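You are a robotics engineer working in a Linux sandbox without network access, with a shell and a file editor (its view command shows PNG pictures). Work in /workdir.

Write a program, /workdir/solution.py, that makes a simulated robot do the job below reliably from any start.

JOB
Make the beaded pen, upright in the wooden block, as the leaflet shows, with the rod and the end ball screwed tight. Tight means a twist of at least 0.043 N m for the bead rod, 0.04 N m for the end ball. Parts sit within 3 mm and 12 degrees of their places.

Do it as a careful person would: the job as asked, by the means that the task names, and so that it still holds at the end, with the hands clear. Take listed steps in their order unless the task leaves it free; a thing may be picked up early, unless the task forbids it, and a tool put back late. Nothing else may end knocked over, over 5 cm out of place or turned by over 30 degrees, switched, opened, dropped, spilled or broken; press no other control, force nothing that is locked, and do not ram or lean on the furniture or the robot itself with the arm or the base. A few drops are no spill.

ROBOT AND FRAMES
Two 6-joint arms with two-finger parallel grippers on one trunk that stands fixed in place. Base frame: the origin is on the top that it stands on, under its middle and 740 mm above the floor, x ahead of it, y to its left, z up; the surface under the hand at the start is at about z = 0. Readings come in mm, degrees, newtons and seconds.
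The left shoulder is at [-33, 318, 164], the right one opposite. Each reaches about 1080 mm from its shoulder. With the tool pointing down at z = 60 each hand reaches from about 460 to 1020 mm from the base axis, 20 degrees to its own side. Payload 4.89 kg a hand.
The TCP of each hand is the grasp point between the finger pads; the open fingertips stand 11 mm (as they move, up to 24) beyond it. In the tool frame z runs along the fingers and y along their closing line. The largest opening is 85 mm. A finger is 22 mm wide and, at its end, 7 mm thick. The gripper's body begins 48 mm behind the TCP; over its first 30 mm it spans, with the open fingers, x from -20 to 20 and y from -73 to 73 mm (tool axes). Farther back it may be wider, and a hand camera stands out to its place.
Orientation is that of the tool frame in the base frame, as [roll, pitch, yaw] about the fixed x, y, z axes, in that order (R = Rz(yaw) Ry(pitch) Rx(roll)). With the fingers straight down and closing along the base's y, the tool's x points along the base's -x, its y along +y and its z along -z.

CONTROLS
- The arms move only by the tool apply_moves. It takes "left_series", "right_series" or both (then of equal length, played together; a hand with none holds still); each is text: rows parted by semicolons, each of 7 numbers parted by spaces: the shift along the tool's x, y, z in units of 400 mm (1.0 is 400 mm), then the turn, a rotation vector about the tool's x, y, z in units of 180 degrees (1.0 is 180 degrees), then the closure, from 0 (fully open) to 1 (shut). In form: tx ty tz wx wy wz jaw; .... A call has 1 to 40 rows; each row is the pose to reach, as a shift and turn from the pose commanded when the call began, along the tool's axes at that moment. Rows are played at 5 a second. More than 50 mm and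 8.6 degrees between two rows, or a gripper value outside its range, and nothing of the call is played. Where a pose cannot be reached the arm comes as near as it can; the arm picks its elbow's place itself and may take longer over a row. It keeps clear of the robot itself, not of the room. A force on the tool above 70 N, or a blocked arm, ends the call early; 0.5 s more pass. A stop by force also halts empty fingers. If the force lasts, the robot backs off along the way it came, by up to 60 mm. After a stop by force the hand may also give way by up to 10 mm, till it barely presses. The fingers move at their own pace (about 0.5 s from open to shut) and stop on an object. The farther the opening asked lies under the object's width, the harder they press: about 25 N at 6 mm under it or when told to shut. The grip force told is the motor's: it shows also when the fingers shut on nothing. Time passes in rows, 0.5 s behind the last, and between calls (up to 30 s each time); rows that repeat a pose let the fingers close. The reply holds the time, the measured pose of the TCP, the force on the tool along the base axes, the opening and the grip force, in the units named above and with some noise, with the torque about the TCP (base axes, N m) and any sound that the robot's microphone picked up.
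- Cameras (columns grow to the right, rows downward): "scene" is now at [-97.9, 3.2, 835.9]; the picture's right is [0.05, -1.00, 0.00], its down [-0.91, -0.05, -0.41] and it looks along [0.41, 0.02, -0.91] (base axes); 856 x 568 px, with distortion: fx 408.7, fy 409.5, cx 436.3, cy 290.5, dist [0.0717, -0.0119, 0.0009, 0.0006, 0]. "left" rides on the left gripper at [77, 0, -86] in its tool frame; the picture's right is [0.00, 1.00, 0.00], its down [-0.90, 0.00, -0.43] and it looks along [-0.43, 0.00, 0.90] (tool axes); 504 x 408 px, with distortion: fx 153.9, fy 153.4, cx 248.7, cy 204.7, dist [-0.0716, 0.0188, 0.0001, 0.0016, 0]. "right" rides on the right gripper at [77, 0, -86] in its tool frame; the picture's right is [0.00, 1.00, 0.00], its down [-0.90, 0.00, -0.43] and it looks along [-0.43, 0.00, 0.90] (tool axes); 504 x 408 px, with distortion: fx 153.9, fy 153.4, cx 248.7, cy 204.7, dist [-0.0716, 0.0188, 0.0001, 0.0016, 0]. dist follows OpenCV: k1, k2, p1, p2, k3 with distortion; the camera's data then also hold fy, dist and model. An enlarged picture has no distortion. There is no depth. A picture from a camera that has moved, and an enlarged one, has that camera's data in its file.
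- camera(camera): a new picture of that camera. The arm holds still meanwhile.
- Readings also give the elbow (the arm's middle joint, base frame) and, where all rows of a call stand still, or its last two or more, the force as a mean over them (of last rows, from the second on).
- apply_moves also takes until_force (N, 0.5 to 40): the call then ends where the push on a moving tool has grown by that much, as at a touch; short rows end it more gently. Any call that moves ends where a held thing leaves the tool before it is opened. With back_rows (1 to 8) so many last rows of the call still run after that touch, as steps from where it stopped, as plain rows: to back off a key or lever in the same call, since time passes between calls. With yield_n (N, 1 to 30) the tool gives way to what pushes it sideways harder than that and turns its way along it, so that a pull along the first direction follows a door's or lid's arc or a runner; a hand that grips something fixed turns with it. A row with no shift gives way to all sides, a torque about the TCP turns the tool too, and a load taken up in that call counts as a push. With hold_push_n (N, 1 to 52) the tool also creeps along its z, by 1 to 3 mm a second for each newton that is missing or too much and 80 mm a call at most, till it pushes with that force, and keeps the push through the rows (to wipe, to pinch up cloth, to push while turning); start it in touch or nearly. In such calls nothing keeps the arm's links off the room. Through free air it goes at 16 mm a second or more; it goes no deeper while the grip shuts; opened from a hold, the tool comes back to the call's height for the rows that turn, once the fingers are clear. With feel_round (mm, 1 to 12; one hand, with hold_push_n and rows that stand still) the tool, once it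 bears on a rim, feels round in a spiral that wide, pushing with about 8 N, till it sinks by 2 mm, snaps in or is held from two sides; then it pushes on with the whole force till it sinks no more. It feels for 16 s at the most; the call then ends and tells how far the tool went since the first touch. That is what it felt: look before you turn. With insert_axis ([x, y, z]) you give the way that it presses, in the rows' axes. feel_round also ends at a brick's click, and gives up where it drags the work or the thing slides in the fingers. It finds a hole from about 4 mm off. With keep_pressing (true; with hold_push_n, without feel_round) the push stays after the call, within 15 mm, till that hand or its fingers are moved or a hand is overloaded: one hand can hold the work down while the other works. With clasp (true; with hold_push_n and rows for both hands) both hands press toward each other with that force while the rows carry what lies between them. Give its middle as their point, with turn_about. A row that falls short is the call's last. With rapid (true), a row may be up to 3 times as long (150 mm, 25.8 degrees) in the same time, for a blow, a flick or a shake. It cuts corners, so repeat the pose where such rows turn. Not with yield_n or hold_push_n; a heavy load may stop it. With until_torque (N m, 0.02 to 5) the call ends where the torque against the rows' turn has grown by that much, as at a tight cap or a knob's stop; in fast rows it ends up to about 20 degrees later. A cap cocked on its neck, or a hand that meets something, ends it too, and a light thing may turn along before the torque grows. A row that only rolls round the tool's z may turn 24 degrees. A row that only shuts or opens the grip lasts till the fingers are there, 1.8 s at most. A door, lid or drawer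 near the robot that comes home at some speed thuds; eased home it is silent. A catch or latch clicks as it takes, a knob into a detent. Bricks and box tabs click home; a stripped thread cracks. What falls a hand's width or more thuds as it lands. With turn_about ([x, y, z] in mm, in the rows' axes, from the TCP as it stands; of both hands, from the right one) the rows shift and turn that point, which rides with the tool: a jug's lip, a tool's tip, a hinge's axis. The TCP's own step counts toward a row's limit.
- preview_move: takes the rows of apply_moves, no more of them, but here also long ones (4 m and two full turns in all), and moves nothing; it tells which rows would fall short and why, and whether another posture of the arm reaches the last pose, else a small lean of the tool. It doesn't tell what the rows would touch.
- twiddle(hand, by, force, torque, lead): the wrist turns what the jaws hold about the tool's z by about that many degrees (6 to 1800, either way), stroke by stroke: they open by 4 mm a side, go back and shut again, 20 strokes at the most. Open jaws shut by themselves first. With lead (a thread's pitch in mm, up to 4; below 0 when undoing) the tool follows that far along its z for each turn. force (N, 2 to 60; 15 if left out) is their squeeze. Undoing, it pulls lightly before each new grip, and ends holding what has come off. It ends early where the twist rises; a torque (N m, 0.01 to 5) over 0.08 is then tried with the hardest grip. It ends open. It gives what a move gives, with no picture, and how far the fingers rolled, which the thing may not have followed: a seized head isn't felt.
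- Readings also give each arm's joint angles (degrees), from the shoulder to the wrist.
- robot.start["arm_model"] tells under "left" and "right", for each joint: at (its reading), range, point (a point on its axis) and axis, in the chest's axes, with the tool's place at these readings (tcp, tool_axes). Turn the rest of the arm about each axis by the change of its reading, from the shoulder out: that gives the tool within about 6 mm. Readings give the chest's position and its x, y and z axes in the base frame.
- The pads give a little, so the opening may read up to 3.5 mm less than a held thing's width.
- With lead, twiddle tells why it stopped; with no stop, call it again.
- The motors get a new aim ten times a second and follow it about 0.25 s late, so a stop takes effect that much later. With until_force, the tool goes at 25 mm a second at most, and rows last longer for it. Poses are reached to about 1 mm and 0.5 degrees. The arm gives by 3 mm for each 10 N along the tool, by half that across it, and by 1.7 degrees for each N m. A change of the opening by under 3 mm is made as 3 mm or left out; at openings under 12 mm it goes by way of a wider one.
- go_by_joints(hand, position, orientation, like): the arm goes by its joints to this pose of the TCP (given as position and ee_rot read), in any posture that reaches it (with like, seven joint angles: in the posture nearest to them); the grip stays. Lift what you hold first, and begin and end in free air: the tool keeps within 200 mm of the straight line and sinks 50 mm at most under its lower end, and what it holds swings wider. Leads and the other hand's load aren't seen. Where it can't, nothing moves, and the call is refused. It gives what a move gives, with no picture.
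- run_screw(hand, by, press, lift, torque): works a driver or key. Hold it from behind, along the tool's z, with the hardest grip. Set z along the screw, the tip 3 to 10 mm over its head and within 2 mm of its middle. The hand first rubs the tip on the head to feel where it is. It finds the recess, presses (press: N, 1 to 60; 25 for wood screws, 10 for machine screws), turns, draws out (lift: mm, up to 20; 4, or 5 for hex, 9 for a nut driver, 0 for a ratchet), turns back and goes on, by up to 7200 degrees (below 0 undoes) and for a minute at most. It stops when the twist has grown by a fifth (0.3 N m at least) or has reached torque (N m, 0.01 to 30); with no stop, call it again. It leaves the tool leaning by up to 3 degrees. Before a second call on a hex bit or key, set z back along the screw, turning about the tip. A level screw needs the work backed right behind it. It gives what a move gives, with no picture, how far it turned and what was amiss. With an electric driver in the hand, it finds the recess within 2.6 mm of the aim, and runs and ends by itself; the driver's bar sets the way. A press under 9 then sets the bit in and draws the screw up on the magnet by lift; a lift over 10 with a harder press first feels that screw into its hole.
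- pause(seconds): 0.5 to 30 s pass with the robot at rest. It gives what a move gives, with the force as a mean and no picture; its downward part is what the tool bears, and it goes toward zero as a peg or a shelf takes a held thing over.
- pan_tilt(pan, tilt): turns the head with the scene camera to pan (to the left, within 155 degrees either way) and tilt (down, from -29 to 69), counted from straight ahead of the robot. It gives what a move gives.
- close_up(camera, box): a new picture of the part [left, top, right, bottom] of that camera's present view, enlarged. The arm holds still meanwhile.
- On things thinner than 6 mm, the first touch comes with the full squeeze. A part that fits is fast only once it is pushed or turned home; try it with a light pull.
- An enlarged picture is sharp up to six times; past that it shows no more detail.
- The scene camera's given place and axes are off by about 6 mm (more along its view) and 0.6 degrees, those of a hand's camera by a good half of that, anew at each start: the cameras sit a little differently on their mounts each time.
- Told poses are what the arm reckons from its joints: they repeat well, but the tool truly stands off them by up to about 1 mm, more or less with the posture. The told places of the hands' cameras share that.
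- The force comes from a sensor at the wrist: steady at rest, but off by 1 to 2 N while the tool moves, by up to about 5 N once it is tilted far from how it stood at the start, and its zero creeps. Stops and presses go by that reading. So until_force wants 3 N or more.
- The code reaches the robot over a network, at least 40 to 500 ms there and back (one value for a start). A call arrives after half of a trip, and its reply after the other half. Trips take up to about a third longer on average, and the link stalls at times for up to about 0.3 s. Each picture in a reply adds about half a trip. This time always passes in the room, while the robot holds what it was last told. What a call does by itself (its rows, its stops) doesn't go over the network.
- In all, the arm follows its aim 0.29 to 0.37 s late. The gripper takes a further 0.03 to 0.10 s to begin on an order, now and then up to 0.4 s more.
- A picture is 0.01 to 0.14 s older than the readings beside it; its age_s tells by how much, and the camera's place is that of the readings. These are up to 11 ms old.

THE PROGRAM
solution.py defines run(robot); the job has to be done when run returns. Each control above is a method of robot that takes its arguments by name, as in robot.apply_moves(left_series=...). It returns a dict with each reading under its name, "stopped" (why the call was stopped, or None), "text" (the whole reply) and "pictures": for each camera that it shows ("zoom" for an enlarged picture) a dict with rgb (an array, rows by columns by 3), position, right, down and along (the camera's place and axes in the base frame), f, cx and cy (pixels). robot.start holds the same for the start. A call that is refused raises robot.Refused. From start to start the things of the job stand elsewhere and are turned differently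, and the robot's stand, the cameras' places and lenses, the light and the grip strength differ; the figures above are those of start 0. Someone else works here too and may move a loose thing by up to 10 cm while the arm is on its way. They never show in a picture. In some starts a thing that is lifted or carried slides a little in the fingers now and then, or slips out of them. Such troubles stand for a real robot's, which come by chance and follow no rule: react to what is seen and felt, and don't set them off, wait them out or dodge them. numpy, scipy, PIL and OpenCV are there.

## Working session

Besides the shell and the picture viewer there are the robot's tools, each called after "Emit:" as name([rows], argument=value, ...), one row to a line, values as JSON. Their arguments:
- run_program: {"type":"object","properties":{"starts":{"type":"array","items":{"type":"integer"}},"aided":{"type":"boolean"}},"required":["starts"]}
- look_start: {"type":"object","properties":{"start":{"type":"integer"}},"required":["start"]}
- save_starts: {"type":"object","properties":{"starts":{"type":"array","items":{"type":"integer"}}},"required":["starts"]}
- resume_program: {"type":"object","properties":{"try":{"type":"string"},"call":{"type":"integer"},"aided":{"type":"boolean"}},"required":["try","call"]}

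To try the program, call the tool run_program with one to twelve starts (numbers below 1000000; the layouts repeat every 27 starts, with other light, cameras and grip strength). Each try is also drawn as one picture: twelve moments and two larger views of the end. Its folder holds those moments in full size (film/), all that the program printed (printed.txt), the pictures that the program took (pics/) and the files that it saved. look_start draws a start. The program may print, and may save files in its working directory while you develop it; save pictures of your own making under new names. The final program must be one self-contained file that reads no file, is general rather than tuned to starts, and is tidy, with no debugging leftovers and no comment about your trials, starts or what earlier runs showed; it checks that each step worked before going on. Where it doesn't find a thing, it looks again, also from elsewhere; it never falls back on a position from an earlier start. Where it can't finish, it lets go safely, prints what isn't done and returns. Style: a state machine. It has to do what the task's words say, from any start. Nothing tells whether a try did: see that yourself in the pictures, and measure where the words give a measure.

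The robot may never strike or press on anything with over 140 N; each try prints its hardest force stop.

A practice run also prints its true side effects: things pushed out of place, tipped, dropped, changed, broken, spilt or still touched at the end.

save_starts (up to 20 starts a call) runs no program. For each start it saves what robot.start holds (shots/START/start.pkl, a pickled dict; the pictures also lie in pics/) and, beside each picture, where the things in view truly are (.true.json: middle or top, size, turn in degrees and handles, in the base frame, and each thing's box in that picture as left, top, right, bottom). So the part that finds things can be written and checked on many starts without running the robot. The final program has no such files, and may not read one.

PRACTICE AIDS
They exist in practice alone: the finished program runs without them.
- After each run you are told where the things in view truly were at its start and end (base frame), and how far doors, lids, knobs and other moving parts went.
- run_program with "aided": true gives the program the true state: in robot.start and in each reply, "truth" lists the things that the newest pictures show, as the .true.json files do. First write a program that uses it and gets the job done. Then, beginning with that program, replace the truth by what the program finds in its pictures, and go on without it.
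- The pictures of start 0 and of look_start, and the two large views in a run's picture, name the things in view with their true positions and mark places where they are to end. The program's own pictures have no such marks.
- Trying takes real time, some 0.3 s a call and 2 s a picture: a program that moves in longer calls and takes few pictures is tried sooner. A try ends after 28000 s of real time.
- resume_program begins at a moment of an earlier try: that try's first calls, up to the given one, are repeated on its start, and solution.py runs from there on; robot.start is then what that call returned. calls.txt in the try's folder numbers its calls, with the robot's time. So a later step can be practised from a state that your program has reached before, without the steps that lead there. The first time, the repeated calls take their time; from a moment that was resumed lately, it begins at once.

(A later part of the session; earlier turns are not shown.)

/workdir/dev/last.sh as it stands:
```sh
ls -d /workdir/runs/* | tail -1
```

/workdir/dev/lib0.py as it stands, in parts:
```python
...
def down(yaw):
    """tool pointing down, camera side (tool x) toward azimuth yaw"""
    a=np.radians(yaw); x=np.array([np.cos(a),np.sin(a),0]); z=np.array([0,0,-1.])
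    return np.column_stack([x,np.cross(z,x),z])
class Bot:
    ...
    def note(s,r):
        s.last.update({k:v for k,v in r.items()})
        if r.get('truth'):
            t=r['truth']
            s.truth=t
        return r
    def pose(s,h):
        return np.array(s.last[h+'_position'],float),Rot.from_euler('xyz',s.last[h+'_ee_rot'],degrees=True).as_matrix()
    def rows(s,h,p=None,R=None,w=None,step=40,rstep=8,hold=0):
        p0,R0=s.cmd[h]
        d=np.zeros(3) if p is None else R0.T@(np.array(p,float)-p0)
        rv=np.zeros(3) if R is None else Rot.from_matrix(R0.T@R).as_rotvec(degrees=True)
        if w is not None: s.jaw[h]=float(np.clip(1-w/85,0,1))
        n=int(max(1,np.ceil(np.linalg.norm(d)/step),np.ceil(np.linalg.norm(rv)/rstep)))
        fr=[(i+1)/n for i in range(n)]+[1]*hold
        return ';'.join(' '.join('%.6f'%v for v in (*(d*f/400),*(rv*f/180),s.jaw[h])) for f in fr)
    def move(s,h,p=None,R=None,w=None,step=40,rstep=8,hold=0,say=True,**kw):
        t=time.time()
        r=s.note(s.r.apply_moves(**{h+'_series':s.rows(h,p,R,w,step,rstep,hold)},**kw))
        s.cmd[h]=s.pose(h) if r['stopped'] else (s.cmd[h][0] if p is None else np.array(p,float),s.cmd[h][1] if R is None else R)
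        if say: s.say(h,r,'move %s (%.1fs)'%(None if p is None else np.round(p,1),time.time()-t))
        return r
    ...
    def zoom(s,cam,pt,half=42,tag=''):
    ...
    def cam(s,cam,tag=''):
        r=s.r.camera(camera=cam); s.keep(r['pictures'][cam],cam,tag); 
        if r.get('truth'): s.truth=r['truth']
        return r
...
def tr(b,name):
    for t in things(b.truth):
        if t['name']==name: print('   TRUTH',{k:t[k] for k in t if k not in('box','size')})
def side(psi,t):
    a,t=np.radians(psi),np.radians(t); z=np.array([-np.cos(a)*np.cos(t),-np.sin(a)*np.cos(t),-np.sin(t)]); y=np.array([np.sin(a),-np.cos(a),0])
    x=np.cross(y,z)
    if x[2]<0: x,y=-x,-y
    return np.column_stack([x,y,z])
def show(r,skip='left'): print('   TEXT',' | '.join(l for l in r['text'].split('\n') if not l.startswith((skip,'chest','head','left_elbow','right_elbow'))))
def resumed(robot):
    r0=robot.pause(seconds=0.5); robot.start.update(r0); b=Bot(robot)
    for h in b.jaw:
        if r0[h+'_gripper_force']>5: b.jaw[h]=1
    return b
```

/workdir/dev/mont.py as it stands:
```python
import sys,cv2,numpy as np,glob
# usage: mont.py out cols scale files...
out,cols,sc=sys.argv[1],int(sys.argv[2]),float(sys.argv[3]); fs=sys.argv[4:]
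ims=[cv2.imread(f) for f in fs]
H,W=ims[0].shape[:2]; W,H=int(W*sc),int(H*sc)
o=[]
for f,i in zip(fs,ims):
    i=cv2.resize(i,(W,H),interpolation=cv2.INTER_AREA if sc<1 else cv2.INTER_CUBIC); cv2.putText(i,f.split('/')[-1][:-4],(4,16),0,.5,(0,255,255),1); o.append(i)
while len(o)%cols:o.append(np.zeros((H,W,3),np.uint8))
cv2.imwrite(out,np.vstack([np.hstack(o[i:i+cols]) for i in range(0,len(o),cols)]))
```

```bash
cd /workdir; D=$(sh dev/last.sh); cat $D/printed.txt | head -20 | cut -c1-420; python3 dev/mont.py tmp/m.png 4 0.8 $D/pics/*zoom.png $(ls $D/pics/*scene.png|tail -2); tail -3 $D/calls.txt
```

```text
move [260   0 300] (1.1s) left t 105.3 [259.8, 0.2, 300.0] [-179.9, 0.0, -120.2] F [-0.3, 0.5, -0.3] T [-0.05, -0.04, 0.01] w 40.1 0.0 stop None []
[47.8, -6.0, 0.0, 102.6, 96.7, 90.0, 107.6]
move [239.5 -13.6 285.4] (1.2s) left t 108.3 [239.5, -13.1, 286.0] [179.7, -73.1, -119.5] F [0.8, 2.2, -1.9] T [-0.49, 0.1, 0.08] w 40.1 0.1 stop None []
[17.3, -11.7, 0.0, 126.8, 79.7, 20.9, 52.8]
move [239.5 -13.6  95.4] (1.3s) left t 110.9 [239.2, -13.3, 95.9] [179.7, -73.2, -119.6] F [1.0, 1.8, -1.2] T [-0.4, 0.06, 0.06] w 40.1 0.1 stop None []
move [239.5 -13.6  65.4] (0.8s) left t 113.5 [239.0, -13.4, 65.8] [179.7, -73.1, -119.5] F [1.1, 2.2, -1.3] T [-0.43, 0.07, 0.07] w 40.1 0.1 stop None []
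move None (1.0s) left t 116.1 [239.1, -13.3, 65.8] [179.7, -73.1, -119.5] F [0.9, 2.2, -1.3] T [-0.48, 0.08, 0.09] w 12.0 24.8 stop None []
   TRUTH {'name': 'bead rod', 'centre': [232.0, -26.0, 126.0], 'yaw': 90.0, 'tilt': 0, 'foot_top_z': [78.0, 174.0]}
   TRUTH {'name': 'wooden pen block', 'centre': [232.0, -26.0, 23.0], 'yaw': -94.0, 'tilt': 0, 'foot_top_z': [0.0, 46.0]}
move [ 300 -300  300] (3.3s) right t 120.3 [299.1, -300.1, 300.0] [-179.9, 0.2, -90.0] F [0.1, 0.3, 0.4] T [-0.04, 0.01, 0.02] w 25.2 0.0 stop None []
move [232.3 -26.  250. ] (2.5s) right t 122.9 [231.4, -26.2, 250.1] [-180.0, -0.2, -90.1] F [-0.3, 0.0, 0.1] T [0.01, -0.03, 0.02] w 25.2 0.0 stop None []
move [232.3 -26.  165. ] (3.1s) right t 127.3 [231.7, -25.8, 165.5] [-180.0, 0.0, -90.1] F [-0.1, 0.0, 0.5] T [-0.01, -0.02, 0.02] w 25.2 0.1 stop None []
move None (1.6s) right t 130.4 [231.7, -25.9, 165.6] [179.9, 0.0, -90.1] F [-0.3, 0.4, 0.5] T [-0.07, -0.02, 0.03] w 1.9 18.9 stop None []
[48.3, -5.4, 0.0, 122.6, 117.2, 89.9, -41.6]
   TEXT time: 150.3 | right_position: [231.9, -25.7, 164.6] | right_ee_rot: [-179.8, 0.1, 90.1] | right_contact_force: [0.0, -0.1, 0.3] | right_mean force: [-0.02, 0.31, 0.4] | right_torque: [0.03, 0.01, 0.01] | right_opening: 12.7 | right_gripper_force: 0.0 | right_joint angles: [48.3, -5.2, 0.0, 122.6, 117.2, 90.0, 138.1] | fingers rolled: 360.0 | strokes: 3
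   TRUTH {'name': 'bead rod', 'centre': [232.0, -26.0, 125.0], 'yaw': 94.0, 'tilt': 0, 'foot_top_z': [78.0, 173.0]}
   TRUTH {'name': 'short pen barrel', 'centre': [232.0, -26.0, 46.0], 'yaw': 89.0, 'tilt': 0, 'foot_top_z': [10.0, 81.0]}
   TEXT time: 179.4 | right_position: [231.9, -25.7, 163.3] | right_ee_rot: [-179.8, 0.3, 90.2] | right_contact_force: [-0.1, 0.2, 0.6] | right_mean force: [-0.35, 0.1, 0.24] | right_torque: [-0.03, -0.02, 0.03] | right_opening: 12.7 | right_gripper_force: 0.1 | right_joint angles: [48.3, -5.0, 0.0, 122.5, 117.2, 90.1, 138.1] | fingers rolled: 360.0 | strokes: 3
   TRUTH {'name': 'bead rod', 'centre': [232.0, -26.0, 125.0], 'yaw': 95.0, 'tilt': 0, 'foot_top_z': [77.0, 172.0]}
   TRUTH {'name': 'short pen barrel', 'centre': [232.0, -26.0, 46.0], 'yaw': 89.0, 'tilt': 0, 'foot_top_z': [10.0, 81.0]}
101 267.3 s twiddle
102 267.6 s close_up
103 268.0 s camera
```

View /workdir/tmp/m.png

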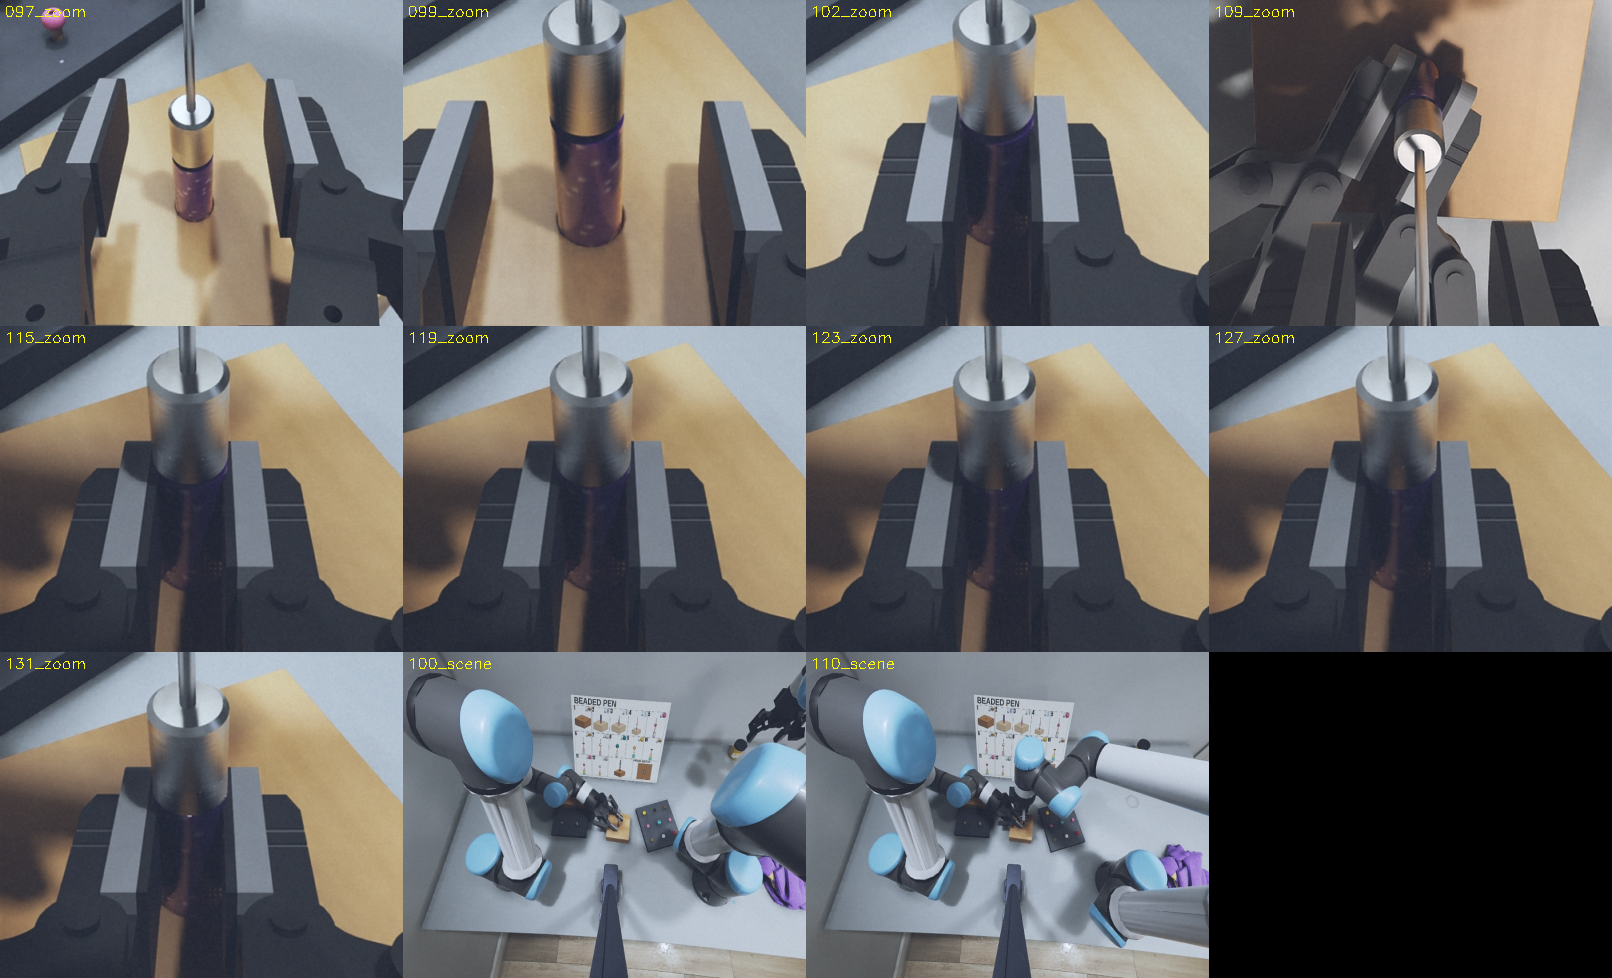

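```bash
cd /workdir; cat > dev/e7.py <<'E'
def run(robot):
    b=resumed(robot); L='left'; Rh='right'
    n='bead rod'; pen=np.array([232,-25.6,0])
    def tq(tag,k=12):
        v=[b.note(robot.pause(seconds=0.5)) for i in range(k)]
        a=np.array([r['right_torque'] for r in v]); l=np.array([r['left_torque'] for r in v])
        print(tag,'R',a[:,2].tolist(),a.mean(0).round(4),'L',l.mean(0).round(4),l[:,2].std().round(3),v[-1]['right_gripper_force'])
    b.move(Rh,pen+[0,0,163],down(-60),w=15); tq('open'); show(robot.pause(seconds=3))
    b.move(Rh,w=0,hold=2); tq('shut')
    for a in (-65,-75,-100,-130):
        b.move(Rh,R=down(a),rstep=2,say=False); tq('turn %d'%a); b.cam(L); tr(b,n)
    b.move(Rh,w=15,hold=2,say=False); tq('open')
    b.move(Rh,w=0,hold=2,say=False); tq('shut')
    for a in (-125,-120,-110,-100):
        b.move(Rh,R=down(a),rstep=2,say=False); tq('back %d'%a); b.cam(L); tr(b,n)
    r=b.note(robot.twiddle(hand=Rh,by=180,force=60,torque=0.1,lead=0.75)); show(r); b.cam(L); tr(b,n)
    r=b.note(robot.twiddle(hand=Rh,by=90,force=60,torque=0.02)); show(r); b.cam(L); tr(b,n)
E
cat dev/lib0.py dev/e7.py > solution.py
```

```text
(no output)
```

Emit:
resume_program(try="runs/009_start0", call=103, aided=true)

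```text
start 0: the program ran to its end; ended at 532 s after 170 calls; force stops 0; side effects: bp barrel is still touched; picture: runs/010_start0/film.png
truly, at the start (base frame, mm): wooden pen block middle [232.0, -26.0, 23.0], turned -94.0 degrees; short pen barrel middle [322.0, 233.0, 54.0], turned -91.0 degrees; brass ink cartridge middle [322.0, 163.0, 57.0], turned -91.0 degrees; pink bead middle [244.0, -161.0, 31.0], turned -72.0 degrees; gold spacer middle [328.0, -244.0, 28.0], turned -72.0 degrees; white bead middle [208.0, -228.0, 32.0], turned -72.0 degrees; big teal bead middle [260.0, -211.0, 34.0], turned -72.0 degrees; yellow bead middle [297.0, -145.0, 32.0], turned -72.0 degrees; gold spacer middle [192.0, -178.0, 28.0], turned -72.0 degrees; pink bead middle [276.0, -260.0, 31.0], turned -72.0 degrees; bead rod middle [237.0, 234.0, 66.0], turned -91.0 degrees; end ball middle [237.0, 164.0, 32.0], turned -91.0 degrees; beaded pen leaflet middle [557.0, -8.0, 133.0], turned -92.0 degrees; black bead middle [313.0, -194.0, 31.0], turned -72.0 degrees; mica tub middle [615.0, -620.0, 35.0], turned -74.0 degrees; bead board middle [260.0, -211.0, 16.0], turned -72.0 degrees
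truly, at the end (base frame, mm): wooden pen block middle [232.0, -25.0, 23.0], turned -94.0 degrees; short pen barrel middle [232.0, -25.0, 46.0], turned 90.0 degrees; pink bead middle [244.0, -161.0, 31.0], turned -72.0 degrees; gold spacer middle [328.0, -244.0, 28.0], turned -72.0 degrees; white bead middle [208.0, -228.0, 32.0], turned -72.0 degrees; big teal bead middle [260.0, -211.0, 34.0], turned -72.0 degrees; yellow bead middle [297.0, -145.0, 32.0], turned -72.0 degrees; gold spacer middle [192.0, -178.0, 28.0], turned -72.0 degrees; pink bead middle [276.0, -260.0, 31.0], turned -72.0 degrees; bead rod middle [232.0, -26.0, 124.0], turned 115.0 degrees; end ball middle [237.0, 164.0, 32.0], turned -91.0 degrees; black bead middle [313.0, -194.0, 31.0], turned -72.0 degrees; bead board middle [260.0, -211.0, 16.0], turned -72.0 degrees; pen parts board middle [282.0, 198.0, 24.0], turned -91.0 degrees; red bead middle [224.0, -277.0, 32.0], turned -72.0 degrees; beaded pen leaflet middle [557.0, -8.0, 133.0], turned -92.0 degrees
18.7
   TRUTH {'name': 'bead rod', 'centre': [236.0, -30.0, 124.0], 'yaw': 116.0, 'tilt': 4, 'foot_top_z': [76.0, 172.0]}
open R [0.03, 0.03, 0.03, 0.03, 0.03, 0.04, 0.03, 0.03, 0.03, 0.03, 0.03, 0.03] [-0.0575 -0.045   0.0308] L [-0.4808  0.0858  0.0717] 0.018 0.0
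shut R [0.02, 0.02, 0.01, 0.01, 0.02, 0.01, 0.01, 0.02, 0.02, 0.02, 0.02, 0.02] [-0.0042 -0.0242  0.0167] L [-0.2675  0.4008  0.1975] 0.019 19.1
back -125 R [0.0, 0.0, 0.0, 0.01, 0.0, 0.0, 0.0, 0.0, 0.0, 0.01, 0.0, 0.01] [0.1833 0.12   0.0025] L [-0.2317  0.5042  0.2558] 0.022 18.8
   TRUTH {'name': 'bead rod', 'centre': [236.0, -30.0, 124.0], 'yaw': 116.0, 'tilt': 4, 'foot_top_z': [76.0, 172.0]}
back -120 R [0.02, 0.02, 0.02, 0.02, 0.02, 0.02, 0.02, 0.02, 0.02, 0.02, 0.02, 0.02] [0.1992 0.2092 0.02  ] L [-0.2433  0.4908  0.2483] 0.032 18.8
   TRUTH {'name': 'bead rod', 'centre': [236.0, -30.0, 124.0], 'yaw': 116.0, 'tilt': 4, 'foot_top_z': [76.0, 172.0]}
back -110 R [0.02, 0.03, 0.03, 0.02, 0.03, 0.03, 0.02, 0.02, 0.03, 0.02, 0.02, 0.03] [0.0933 0.1458 0.025 ] L [-0.2842  0.505   0.255 ] 0.032 19.1
   TRUTH {'name': 'bead rod', 'centre': [236.0, -30.0, 124.0], 'yaw': 116.0, 'tilt': 4, 'foot_top_z': [76.0, 172.0]}
back -100 R [-0.01, -0.01, -0.01, 0.0, 0.0, -0.01, -0.01, -0.01, -0.01, -0.01, -0.01, -0.01] [ 0.0417  0.1208 -0.0083] L [-0.2558  0.5058  0.2592] 0.025 18.8
   TRUTH {'name': 'bead rod', 'centre': [236.0, -30.0, 124.0], 'yaw': 116.0, 'tilt': 4, 'foot_top_z': [76.0, 172.0]}
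   TEXT time: 508.2 | right_position: [234.9, -28.1, 162.1] | right_ee_rot: [-178.1, -0.8, 79.8] | right_contact_force: [-0.5, 0.0, -0.3] | right_mean force: [-1.04, -0.04, -0.14] | right_torque: [0.0, -0.05, 0.02] | right_opening: 12.7 | right_gripper_force: 0.1 | right_joint angles: [46.6, -5.5, 0.0, 123.2, 117.4, 88.0, 146.8] | fingers rolled: 180.0 | strokes: 3
   TRUTH {'name': 'bead rod', 'centre': [232.0, -26.0, 124.0], 'yaw': 115.0, 'tilt': 0, 'foot_top_z': [76.0, 172.0]}
   TEXT time: 531.5 | right_position: [234.5, -27.2, 161.6] | right_ee_rot: [179.9, -2.1, 152.9] | right_contact_force: [-0.6, 0.5, -0.5] | right_mean force: [-0.68, 0.12, -0.28] | right_torque: [-0.05, -0.07, 0.0] | right_opening: 12.7 | right_gripper_force: 0.0 | right_joint angles: [46.7, -5.3, 0.0, 123.1, 117.3, 87.9, 73.8] | fingers rolled: 33.0 | strokes: 2 | stopped: the twist at the wrist rose to the torque asked for
   TRUTH {'name': 'bead rod', 'centre': [232.0, -26.0, 124.0], 'yaw': 115.0, 'tilt': 0, 'foot_top_z': [76.0, 172.0]}
```

```bash
cd /workdir; D=$(sh dev/last.sh); cat $D/printed.txt | head -17 | cut -c1-420
```

```text
move [232.  -25.6 163. ] (1.5s) right t 271.6 [233.8, -27.0, 162.0] [-179.2, 0.0, 52.1] F [-0.1, 0.0, 0.4] T [0.0, 0.0, 0.03] w 16.1 0.1 stop None []
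open R [0.03, 0.03, 0.03, 0.03, 0.02, 0.03, 0.03, 0.03, 0.03, 0.03, 0.03, 0.03] [-0.0008 -0.0225  0.0292] L [-0.4483  0.0825  0.0942] 0.031 0.0
   TEXT time: 290.9 | right_position: [233.8, -27.0, 162.0] | right_ee_rot: [-179.2, 0.0, 52.1] | right_contact_force: [-0.4, 0.1, 0.1] | right_mean force: [-0.19, -0.05, 0.22] | right_torque: [-0.02, -0.05, 0.03] | right_opening: 16.1 | right_gripper_force: 0.0 | right_joint angles: [47.5, -5.3, 0.0, 123.2, 117.8, 89.2, 175.4]
move None (1.4s) right t 292.6 [233.5, -26.7, 162.0] [-179.1, 0.0, 52.2] F [-2.0, 1.7, 0.5] T [0.04, 0.05, 0.03] w 2.4 19.0 stop None []
shut R [0.02, 0.02, 0.02, 0.02, 0.03, 0.03, 0.02, 0.02, 0.03, 0.03, 0.03, 0.03] [0.0175 0.0425 0.025 ] L [-0.3425  0.2317  0.0883] 0.022 18.4
turn -65 R [0.02, 0.03, 0.02, 0.02, 0.03, 0.02, 0.03, 0.03, 0.02, 0.02, 0.02, 0.02] [0.0742 0.0842 0.0233] L [-0.26    0.3067  0.1083] 0.032 18.5
   TRUTH {'name': 'bead rod', 'centre': [234.0, -27.0, 124.0], 'yaw': 115.0, 'tilt': 2, 'foot_top_z': [76.0, 172.0]}
turn -75 R [0.04, 0.04, 0.04, 0.03, 0.04, 0.03, 0.04, 0.04, 0.04, 0.04, 0.03, 0.03] [0.0975 0.0983 0.0367] L [-0.18    0.3783  0.1442] 0.016 19.1
   TRUTH {'name': 'bead rod', 'centre': [234.0, -28.0, 124.0], 'yaw': 115.0, 'tilt': 2, 'foot_top_z': [76.0, 172.0]}
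turn -100 R [0.03, 0.02, 0.02, 0.03, 0.02, 0.02, 0.02, 0.03, 0.03, 0.02, 0.02, 0.02] [0.155  0.1517 0.0233] L [-0.1592  0.4833  0.1567] 0.025 18.9
   TRUTH {'name': 'bead rod', 'centre': [235.0, -29.0, 124.0], 'yaw': 115.0, 'tilt': 3, 'foot_top_z': [76.0, 172.0]}
turn -130 R [0.03, 0.02, 0.03, 0.02, 0.03, 0.02, 0.02, 0.02, 0.03, 0.02, 0.02, 0.02] [0.2092 0.1917 0.0233] L [-0.15    0.5025  0.1758] 0.028 18.7
   TRUTH {'name': 'bead rod', 'centre': [236.0, -30.0, 124.0], 'yaw': 116.0, 'tilt': 4, 'foot_top_z': [76.0, 172.0]}
open R [0.03, 0.03, 0.03, 0.03, 0.03, 0.04, 0.03, 0.03, 0.03, 0.03, 0.03, 0.03] [-0.0575 -0.045   0.0308] L [-0.4808  0.0858  0.0717] 0.018 0.0
shut R [0.02, 0.02, 0.01, 0.01, 0.02, 0.01, 0.01, 0.02, 0.02, 0.02, 0.02, 0.02] [-0.0042 -0.0242  0.0167] L [-0.2675  0.4008  0.1975] 0.019 19.1
back -125 R [0.0, 0.0, 0.0, 0.01, 0.0, 0.0, 0.0, 0.0, 0.0, 0.01, 0.0, 0.01] [0.1833 0.12   0.0025] L [-0.2317  0.5042  0.2558] 0.022 18.8
   TRUTH {'name': 'bead rod', 'centre': [236.0, -30.0, 124.0], 'yaw': 116.0, 'tilt': 4, 'foot_top_z': [76.0, 172.0]}
```

```bash
cd /workdir; cat > dev/e7.py <<'E'
def run(robot):
    b=resumed(robot); L='left'; Rh='right'
    n='bead rod'; pen=np.array([232,-25.6,0])
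    def tq(tag,k=6):
        v=[b.note(robot.pause(seconds=2)) for i in range(k)]
        a=np.array([r['right_torque'] for r in v]); l=np.array([r['left_torque'] for r in v])
        print(tag,'R',a[:,2].tolist(),a.mean(0).round(4),v[-1]['right_gripper_force'],v[-1]['right_ee_rot'][2],end=' ');  b.cam(L); print([(t['yaw'],t['tilt']) for t in b.truth if t['name'] in(n,'short pen barrel')])
    b.move(Rh,pen+[0,0,163],down(200),w=15); b.move(Rh,pen+[0,0,163],down(300)); tq('open')
    b.move(Rh,w=0,hold=2); tq('shut')
    for a in (295,285,260,230):
        b.move(Rh,R=down(a),rstep=2,say=False); tq('turn %d'%a)
    b.move(Rh,w=15,hold=2,say=False); tq('open')
    b.move(Rh,w=0,hold=2,say=False); tq('shut')
    for a in (233,236,240,245,250,260,280):
        b.move(Rh,R=down(a),rstep=2,say=False); tq('back %d'%a)
    for a in (260,250,245,240,235,230,220,200):
        b.move(Rh,R=down(a),rstep=2,say=False); tq('turn %d'%a)
E
cat dev/lib0.py dev/e7.py > solution.py
```

```text
(no output)
```

Emit:
resume_program(try="runs/009_start0", call=103, aided=true)

```text
start 0: the program ran to its end; ended at 717 s after 186 calls; force stops 0; side effects: bp barrel is still touched; bp rod is still touched; picture: runs/011_start0/film.png
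truly, at the start (base frame, mm): wooden pen block middle [232.0, -26.0, 23.0], turned -94.0 degrees; short pen barrel middle [322.0, 233.0, 54.0], turned -91.0 degrees; brass ink cartridge middle [322.0, 163.0, 57.0], turned -91.0 degrees; pink bead middle [244.0, -161.0, 31.0], turned -72.0 degrees; gold spacer middle [328.0, -244.0, 28.0], turned -72.0 degrees; white bead middle [208.0, -228.0, 32.0], turned -72.0 degrees; big teal bead middle [260.0, -211.0, 34.0], turned -72.0 degrees; yellow bead middle [297.0, -145.0, 32.0], turned -72.0 degrees; gold spacer middle [192.0, -178.0, 28.0], turned -72.0 degrees; pink bead middle [276.0, -260.0, 31.0], turned -72.0 degrees; bead rod middle [237.0, 234.0, 66.0], turned -91.0 degrees; end ball middle [237.0, 164.0, 32.0], turned -91.0 degrees; beaded pen leaflet middle [557.0, -8.0, 133.0], turned -92.0 degrees; black bead middle [313.0, -194.0, 31.0], turned -72.0 degrees; mica tub middle [615.0, -620.0, 35.0], turned -74.0 degrees; bead board middle [260.0, -211.0, 16.0], turned -72.0 degrees
truly, at the end (base frame, mm): wooden pen block middle [232.0, -26.0, 23.0], turned -94.0 degrees; short pen barrel middle [232.0, -25.0, 46.0], turned 90.0 degrees; pink bead middle [244.0, -161.0, 31.0], turned -72.0 degrees; gold spacer middle [328.0, -244.0, 28.0], turned -72.0 degrees; white bead middle [208.0, -228.0, 32.0], turned -72.0 degrees; big teal bead middle [260.0, -211.0, 34.0], turned -72.0 degrees; yellow bead middle [297.0, -145.0, 32.0], turned -72.0 degrees; gold spacer middle [192.0, -178.0, 28.0], turned -72.0 degrees; pink bead middle [276.0, -260.0, 31.0], turned -72.0 degrees; bead rod middle [232.0, -25.0, 124.0], turned 115.0 degrees; end ball middle [237.0, 164.0, 32.0], turned -91.0 degrees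; black bead middle [313.0, -194.0, 31.0], turned -72.0 degrees; bead board middle [260.0, -211.0, 16.0], turned -72.0 degrees; pen parts board middle [282.0, 198.0, 24.0], turned -91.0 degrees; red bead middle [224.0, -277.0, 32.0], turned -72.0 degrees; beaded pen leaflet middle [557.0, -8.0, 133.0], turned -92.0 degrees
 right t 295.7 [231.2, -25.2, 162.8] [-180.0, 0.0, -60.0] F [1.2, -0.2, 0.2] T [0.05, -0.02, 0.0] w 2.4 18.5 stop None []
shut R [0.0, 0.0, 0.01, 0.0, 0.0, 0.0] [ 0.0433 -0.005   0.0017] 18.7 -60.0 [(90.0, 0), (115.0, 0)]
turn 295 R [0.03, 0.03, 0.04, 0.03, 0.04, 0.03] [ 0.02   -0.0283  0.0333] 19.0 -65.1 [(90.0, 0), (115.0, 0)]
turn 285 R [0.05, 0.04, 0.05, 0.05, 0.05, 0.05] [ 0.0133 -0.02    0.0483] 18.2 -75.0 [(90.0, 0), (114.0, 0)]
turn 260 R [0.01, 0.01, 0.01, 0.01, 0.01, 0.01] [-0.015  -0.0133  0.01  ] 18.6 -99.9 [(90.0, 0), (114.0, 0)]
turn 230 R [0.03, 0.02, 0.03, 0.02, 0.02, 0.02] [-0.0533 -0.0233  0.0233] 19.4 -130.1 [(90.0, 0), (114.0, 0)]
open R [0.02, 0.03, 0.02, 0.02, 0.02, 0.02] [-0.035  -0.0467  0.0217] 0.1 -130.1 [(90.0, 0), (114.0, 0)]
shut R [0.02, 0.02, 0.01, 0.02, 0.02, 0.02] [-0.04   -0.0367  0.0183] 19.5 -130.1 [(90.0, 0), (114.0, 0)]
back 233 R [0.02, 0.02, 0.02, 0.02, 0.02, 0.02] [-0.0883 -0.09    0.02  ] 19.6 -127.1 [(90.0, 0), (114.0, 0)]
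back 236 R [0.03, 0.03, 0.03, 0.03, 0.03, 0.03] [-0.0517 -0.07    0.03  ] 18.9 -124.1 [(90.0, 0), (114.0, 0)]
back 240 R [0.04, 0.04, 0.04, 0.04, 0.04, 0.03] [-0.035  -0.0417  0.0383] 18.7 -120.2 [(90.0, 0), (114.0, 0)]
back 245 R [0.03, 0.03, 0.03, 0.03, 0.03, 0.03] [-0.05   -0.0517  0.03  ] 18.9 -114.9 [(90.0, 0), (114.0, 0)]
back 250 R [0.01, 0.0, 0.01, 0.01, 0.01, 0.02] [-0.0517 -0.0483  0.01  ] 19.2 -110.2 [(90.0, 0), (114.0, 0)]
back 260 R [0.0, 0.0, 0.01, 0.0, 0.0, 0.0] [-0.0167 -0.0583  0.0017] 18.5 -100.1 [(90.0, 0), (115.0, 0)]
back 280 R [0.01, 0.0, 0.01, 0.01, 0.01, 0.01] [-0.065  -0.075   0.0083] 18.8 -79.9 [(90.0, 0), (114.0, 0)]
turn 260 R [0.0, 0.0, 0.0, 0.0, 0.01, 0.0] [-0.0517 -0.0767  0.0017] 18.5 -99.9 [(90.0, 0), (115.0, 0)]
turn 250 R [0.01, 0.01, 0.01, 0.01, 0.01, 0.01] [-0.0417 -0.02    0.01  ] 18.8 -110.1 [(90.0, 0), (115.0, 0)]
turn 245 R [0.01, 0.01, 0.01, 0.02, 0.02, 0.02] [-0.0317 -0.03    0.015 ] 18.9 -114.8 [(90.0, 0), (115.0, 0)]
turn 240 R [0.03, 0.02, 0.03, 0.02, 0.02, 0.02] [-0.0283 -0.0533  0.0233] 18.5 -120.1 [(90.0, 0), (114.0, 0)]
turn 235 R [0.02, 0.01, 0.01, 0.01, 0.01, 0.01] [ 0.02   -0.06    0.0117] 19.1 -125.0 [(90.0, 0), (114.0, 0)]
turn 230 R [0.0, 0.0, 0.0, 0.0, 0.0, 0.0] [-0.0283 -0.0517  0.    ] 18.6 -130.1 [(90.0, 0), (114.0, 0)]
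turn 220 R [0.01, 0.01, 0.01, 0.01, 0.01, 0.02] [-0.01   -0.0367  0.0117] 18.7 -140.1 [(90.0, 0), (115.0, 0)]
turn 200 R [0.02, 0.02, 0.02, 0.01, 0.01, 0.01] [-0.0033 -0.0167  0.015 ] 19.5 -159.9 [(90.0, 0), (115.0, 0)]
```

```bash
cd /workdir; D=$(sh dev/last.sh); cat $D/printed.txt | head -11 | cut -c1-220
```

```text
move [232.  -25.6 163. ] (2.3s) right t 273.2 [231.9, -25.3, 163.0] [-179.9, 0.0, -160.1] F [-0.2, -0.2, 0.2] T [0.02, 0.0, 0.03] w 16.1 0.0 stop None []
move [232.  -25.6 163. ] (2.0s) right t 276.8 [232.0, -25.2, 162.9] [179.9, 0.0, -60.0] F [-0.1, -0.5, 0.4] T [0.06, -0.03, 0.01] w 16.1 0.0 stop None []
open R [0.01, 0.01, 0.01, 0.02, 0.02, 0.01] [ 0.0417 -0.025   0.0133] 0.0 -60.0 [(90.0, 0), (114.0, 0)]
move None (1.1s) right t 295.7 [231.2, -25.2, 162.8] [-180.0, 0.0, -60.0] F [1.2, -0.2, 0.2] T [0.05, -0.02, 0.0] w 2.4 18.5 stop None []
shut R [0.0, 0.0, 0.01, 0.0, 0.0, 0.0] [ 0.0433 -0.005   0.0017] 18.7 -60.0 [(90.0, 0), (115.0, 0)]
turn 295 R [0.03, 0.03, 0.04, 0.03, 0.04, 0.03] [ 0.02   -0.0283  0.0333] 19.0 -65.1 [(90.0, 0), (115.0, 0)]
turn 285 R [0.05, 0.04, 0.05, 0.05, 0.05, 0.05] [ 0.0133 -0.02    0.0483] 18.2 -75.0 [(90.0, 0), (114.0, 0)]
turn 260 R [0.01, 0.01, 0.01, 0.01, 0.01, 0.01] [-0.015  -0.0133  0.01  ] 18.6 -99.9 [(90.0, 0), (114.0, 0)]
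turn 230 R [0.03, 0.02, 0.03, 0.02, 0.02, 0.02] [-0.0533 -0.0233  0.0233] 19.4 -130.1 [(90.0, 0), (114.0, 0)]
open R [0.02, 0.03, 0.02, 0.02, 0.02, 0.02] [-0.035  -0.0467  0.0217] 0.1 -130.1 [(90.0, 0), (114.0, 0)]
shut R [0.02, 0.02, 0.01, 0.02, 0.02, 0.02] [-0.04   -0.0367  0.0183] 19.5 -130.1 [(90.0, 0), (114.0, 0)]
```

```bash
cd /workdir; cat >> dev/lib0.py <<'E'
def orbit(b,h,centre,deg,n,hold=0,**kw):
    p0,R0=b.cmd[h]; rows=[]
    for i in list(range(1,n+1))+[n]*hold:
        Q=Rot.from_rotvec([0,0,deg*i/n],degrees=True).as_matrix(); p=centre+Q@(p0-centre); R=Q@R0
        rows.append(' '.join('%.6f'%v for v in (*(R0.T@(p-p0)/400),*(Rot.from_matrix(R0.T@R).as_rotvec(degrees=True)/180),b.jaw[h])))
    r=b.note(b.r.apply_moves(**{h+'_series':';'.join(rows)},**kw))
    b.cmd[h]=b.pose(h) if r['stopped'] else (p,R)
    return r
E
cat > dev/e8.py <<'E'
def run(robot):
    b=resumed(robot); L='left'; Rh='right'
    n='bead rod'; pen=np.array([232,-25.6,0])
    def st(tag,r):
        T=np.array(r['right_torque']);F=np.array(r['right_contact_force']); ta=T[2]+np.cross((np.array(r['right_position'])-pen)/1e3,F)[2]
        b.cam(L); print(tag,'Tz %.3f'%ta,F,r['right_ee_rot'][2],[(t['yaw'],t['tilt'],t['foot_top_z'][0]) for t in b.truth if t['name'] in(n,'short pen barrel')],(r['stopped'] or '')[:70],[ (k,r[k]) for k in r if 'sound' in k or 'hear' in k])
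    b.move(Rh,pen+[0,0,163],down(160),w=25); b.move(Rh,pen+[0,0,210],down(130))
    R=side(-50,65); P=pen+[0,0,92]-18*R[:,2]
    b.move(Rh,P+[0,0,100],R); print(b.last['right_joint angles']); b.move(Rh,P,step=5,until_force=4); b.zoom(Rh,pen+[0,0,92]); b.zoom(L,pen+[0,0,82],half=60)
    r=b.move(Rh,w=0,hold=2); b.zoom(Rh,pen+[0,0,92]); b.zoom(L,pen+[0,0,82],half=60); b.cam('scene'); st('shut',r)
    for i in range(18):
        r=orbit(b,Rh,pen,-5,3); st('turn %d'%(5*i+5),r)
E
cat dev/lib0.py dev/e8.py > solution.py
```

```text
(no output)
```

Emit:
resume_program(try="runs/009_start0", call=103, aided=true)

```text
start 0: the program ran to its end; ended at 321 s after 48 calls; force stops 0; side effects: bp barrel is still touched; bp rod is still touched; picture: runs/012_start0/film.png
truly, at the start (base frame, mm): wooden pen block middle [232.0, -26.0, 23.0], turned -94.0 degrees; short pen barrel middle [322.0, 233.0, 54.0], turned -91.0 degrees; brass ink cartridge middle [322.0, 163.0, 57.0], turned -91.0 degrees; pink bead middle [244.0, -161.0, 31.0], turned -72.0 degrees; gold spacer middle [328.0, -244.0, 28.0], turned -72.0 degrees; white bead middle [208.0, -228.0, 32.0], turned -72.0 degrees; big teal bead middle [260.0, -211.0, 34.0], turned -72.0 degrees; yellow bead middle [297.0, -145.0, 32.0], turned -72.0 degrees; gold spacer middle [192.0, -178.0, 28.0], turned -72.0 degrees; pink bead middle [276.0, -260.0, 31.0], turned -72.0 degrees; bead rod middle [237.0, 234.0, 66.0], turned -91.0 degrees; end ball middle [237.0, 164.0, 32.0], turned -91.0 degrees; beaded pen leaflet middle [557.0, -8.0, 133.0], turned -92.0 degrees; black bead middle [313.0, -194.0, 31.0], turned -72.0 degrees; mica tub middle [615.0, -620.0, 35.0], turned -74.0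 degrees; bead board middle [260.0, -211.0, 16.0], turned -72.0 degrees
truly, at the end (base frame, mm): wooden pen block middle [232.0, -26.0, 23.0], turned -94.0 degrees; short pen barrel middle [232.0, -27.0, 46.0], turned 89.0 degrees; pink bead middle [244.0, -161.0, 31.0], turned -72.0 degrees; gold spacer middle [328.0, -244.0, 28.0], turned -72.0 degrees; white bead middle [208.0, -228.0, 32.0], turned -72.0 degrees; big teal bead middle [260.0, -211.0, 34.0], turned -72.0 degrees; yellow bead middle [297.0, -145.0, 32.0], turned -72.0 degrees; gold spacer middle [192.0, -178.0, 28.0], turned -72.0 degrees; pink bead middle [276.0, -260.0, 31.0], turned -72.0 degrees; bead rod middle [233.0, -27.0, 124.0], turned 89.0 degrees; end ball middle [237.0, 164.0, 32.0], turned -91.0 degrees; black bead middle [313.0, -194.0, 31.0], turned -72.0 degrees; bead board middle [260.0, -211.0, 16.0], turned -72.0 degrees; pen parts board middle [282.0, 198.0, 24.0], turned -91.0 degrees; red bead middle [224.0, -277.0, 32.0], turned -72.0 degrees; beaded pen leaflet middle [557.0, -8.0, 133.0], turned -92.0 degrees
move [232.  -25.6 163. ] (1.6s) right t 272.2 [231.8, -26.1, 163.1] [-179.8, -0.1, 160.2] F [-0.1, 0.2, 0.1] T [-0.04, 0.01, 0.01] w 24.7 0.0 stop None []
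move [232.  -25.6 210. ] (1.0s) right t 274.0 [231.3, -25.7, 210.4] [180.0, -0.1, 130.2] F [0.0, 0.1, 0.2] T [-0.02, 0.0, 0.01] w 24.7 0.0 stop None []
move [236.9 -31.4 208.3] (1.1s) right t 275.8 [236.4, -31.2, 208.3] [-179.9, -24.9, 129.7] F [-1.1, -0.5, 0.2] T [0.04, -0.15, -0.06] w 24.7 0.0 stop None []
[32.2, -12.8, 0.0, 124.4, 108.0, 65.4, 81.7]
move [236.9 -31.4 108.3] (2.7s) right t 280.8 [236.6, -31.1, 108.5] [-179.9, -24.9, 129.7] F [-0.8, -0.5, 0.7] T [0.02, -0.13, -0.05] w 24.7 0.0 stop None []
move None (1.1s) right t 283.6 [236.6, -31.2, 108.7] [-179.9, -24.9, 129.7] F [-0.9, -0.7, 0.8] T [0.03, -0.14, -0.06] w 12.5 24.9 stop None []
shut Tz -0.068 [-0.9 -0.7  0.8] 129.7 [(90.0, 0, 10.0), (114.0, 0, 76.0)]  []
turn 5 Tz -0.031 [-1.  -1.1  0.5] 124.9 [(89.0, 0, 10.0), (109.0, 0, 76.0)]  []
turn 10 Tz -0.001 [-0.9 -1.3  0. ] 120.0 [(89.0, 0, 10.0), (105.0, 0, 76.0)]  []
turn 15 Tz 0.009 [-1.1 -1.3 -0.1] 115.2 [(89.0, 0, 10.0), (100.0, 0, 76.0)]  []
turn 20 Tz 0.027 [-0.2 -0.6  0.4] 110.3 [(89.0, 0, 10.0), (95.0, 0, 76.0)]  []
turn 25 Tz 0.014 [-0.6 -1.1  0.2] 105.3 [(89.0, 0, 10.0), (90.0, 0, 76.0)]  []
turn 30 Tz 0.031 [ 1.6 -0.5 -0.3] 100.3 [(89.0, 0, 10.0), (90.0, 0, 76.0)]  []
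turn 35 Tz -0.009 [ 0.1 -0.4 -0.1] 95.2 [(89.0, 0, 10.0), (90.0, 0, 76.0)]  []
turn 40 Tz 0.043 [ 0.3 -0.4 -0.1] 90.1 [(89.0, 0, 10.0), (90.0, 0, 76.0)]  []
turn 45 Tz 0.114 [ 2.8 -1.4 -0.9] 85.1 [(89.0, 0, 10.0), (89.0, 0, 76.0)]  []
turn 50 Tz 0.125 [ 0.4 -0.9 -0.8] 80.6 [(89.0, 0, 10.0), (89.0, 0, 76.0)]  []
turn 55 Tz 0.097 [ 0.6 -1.1 -0.4] 75.0 [(89.0, 0, 10.0), (89.0, 0, 76.0)]  []
turn 60 Tz 0.078 [ 0.7 -1.  -0.7] 70.3 [(89.0, 0, 10.0), (89.0, 0, 76.0)]  []
turn 65 Tz 0.084 [ 1.  -1.9 -0.7] 64.9 [(89.0, 0, 10.0), (89.0, 0, 76.0)]  []
turn 70 Tz 0.057 [ 0.2 -1.2 -0.4] 60.4 [(89.0, 0, 10.0), (89.0, 0, 76.0)]  []
turn 75 Tz 0.156 [ 1.  -1.8 -0.7] 55.2 [(89.0, 0, 10.0), (89.0, 0, 76.0)]  []
turn 80 Tz 0.156 [ 0.3  1.2 -0.7] 52.2 [(89.0, 0, 10.0), (89.0, 0, 76.0)]  []
turn 85 Tz 0.120 [-2.2  5.  -0.7] 51.9 [(89.0, 0, 10.0), (89.0, 0, 76.0)]  []
turn 90 Tz 0.118 [-5.2  5.4 -0.6] 51.6 [(89.0, 1, 10.0), (89.0, 1, 76.0)]  []
```

```bash
cd /workdir; D=$(sh dev/last.sh); cat $D/printed.txt | head -9 | cut -c1-220;  python3 dev/mont.py tmp/m.png 3 0.9 $D/pics/*zoom.png $(ls $D/pics/*scene.png|tail -1)
```

```text
move [232.  -25.6 163. ] (1.6s) right t 272.2 [231.8, -26.1, 163.1] [-179.8, -0.1, 160.2] F [-0.1, 0.2, 0.1] T [-0.04, 0.01, 0.01] w 24.7 0.0 stop None []
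move [232.  -25.6 210. ] (1.0s) right t 274.0 [231.3, -25.7, 210.4] [180.0, -0.1, 130.2] F [0.0, 0.1, 0.2] T [-0.02, 0.0, 0.01] w 24.7 0.0 stop None []
move [236.9 -31.4 208.3] (1.1s) right t 275.8 [236.4, -31.2, 208.3] [-179.9, -24.9, 129.7] F [-1.1, -0.5, 0.2] T [0.04, -0.15, -0.06] w 24.7 0.0 stop None []
[32.2, -12.8, 0.0, 124.4, 108.0, 65.4, 81.7]
move [236.9 -31.4 108.3] (2.7s) right t 280.8 [236.6, -31.1, 108.5] [-179.9, -24.9, 129.7] F [-0.8, -0.5, 0.7] T [0.02, -0.13, -0.05] w 24.7 0.0 stop None []
move None (1.1s) right t 283.6 [236.6, -31.2, 108.7] [-179.9, -24.9, 129.7] F [-0.9, -0.7, 0.8] T [0.03, -0.14, -0.06] w 12.5 24.9 stop None []
shut Tz -0.068 [-0.9 -0.7  0.8] 129.7 [(90.0, 0, 10.0), (114.0, 0, 76.0)]  []
turn 5 Tz -0.031 [-1.  -1.1  0.5] 124.9 [(89.0, 0, 10.0), (109.0, 0, 76.0)]  []
turn 10 Tz -0.001 [-0.9 -1.3  0. ] 120.0 [(89.0, 0, 10.0), (105.0, 0, 76.0)]  []
```

View /workdir/tmp/m.png

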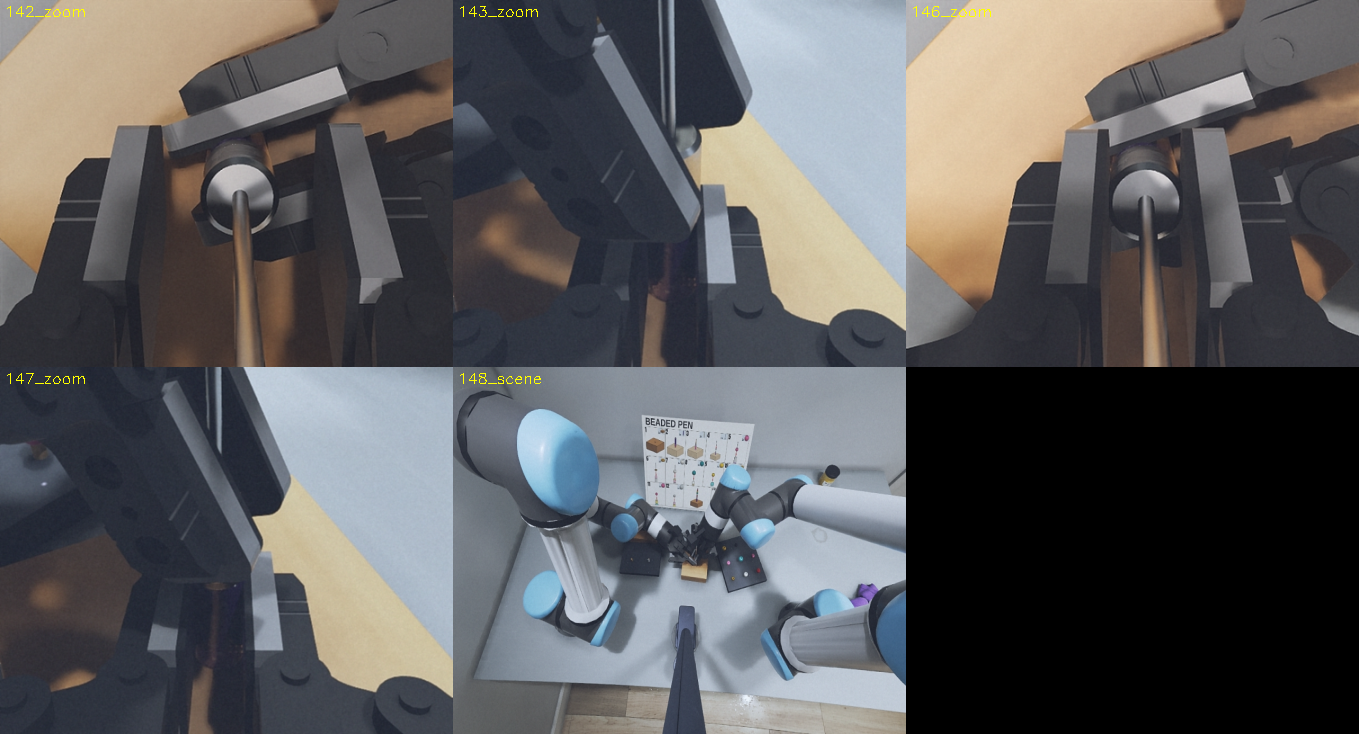

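```bash
cd /workdir
python3 - <<'E'
import pickle,numpy as np,cv2
ims=[]
for s in range(20):
    d=pickle.load(open(f'shots/{s}/start.pkl','rb'))
    im=d['pictures']['left']['rgb'][:240,...,::-1].copy()
    cv2.putText(im,str(s),(10,30),0,1,(0,255,255),2); ims.append(im)
cv2.imwrite('tmp/m.png',np.vstack([np.hstack(ims[i*4:i*4+4]) for i in range(5)]))
# room extents from start 0 scene
d=pickle.load(open('shots/0/start.pkl','rb'))['pictures']['scene']
K=np.array([[d['f'],0,d['cx']],[0,d['fy'],d['cy']],[0,0,1]])
for uv in ([40,483],[183,130],[850,530],[700,155]):
    x,y=cv2.undistortPoints(np.array([[uv]],float),K,d['dist'])[0,0]; r=d['right']*x+d['down']*y+d['along']; print(uv,(d['position']-r*d['position'][2]/r[2]).round())
E
```

```text
[40, 483] [-128.  702.    0.]
[183, 130] [705. 711.   0.]
[850, 530] [-125. -694.    0.]
[700, 155] [ 690. -626.    0.]
```

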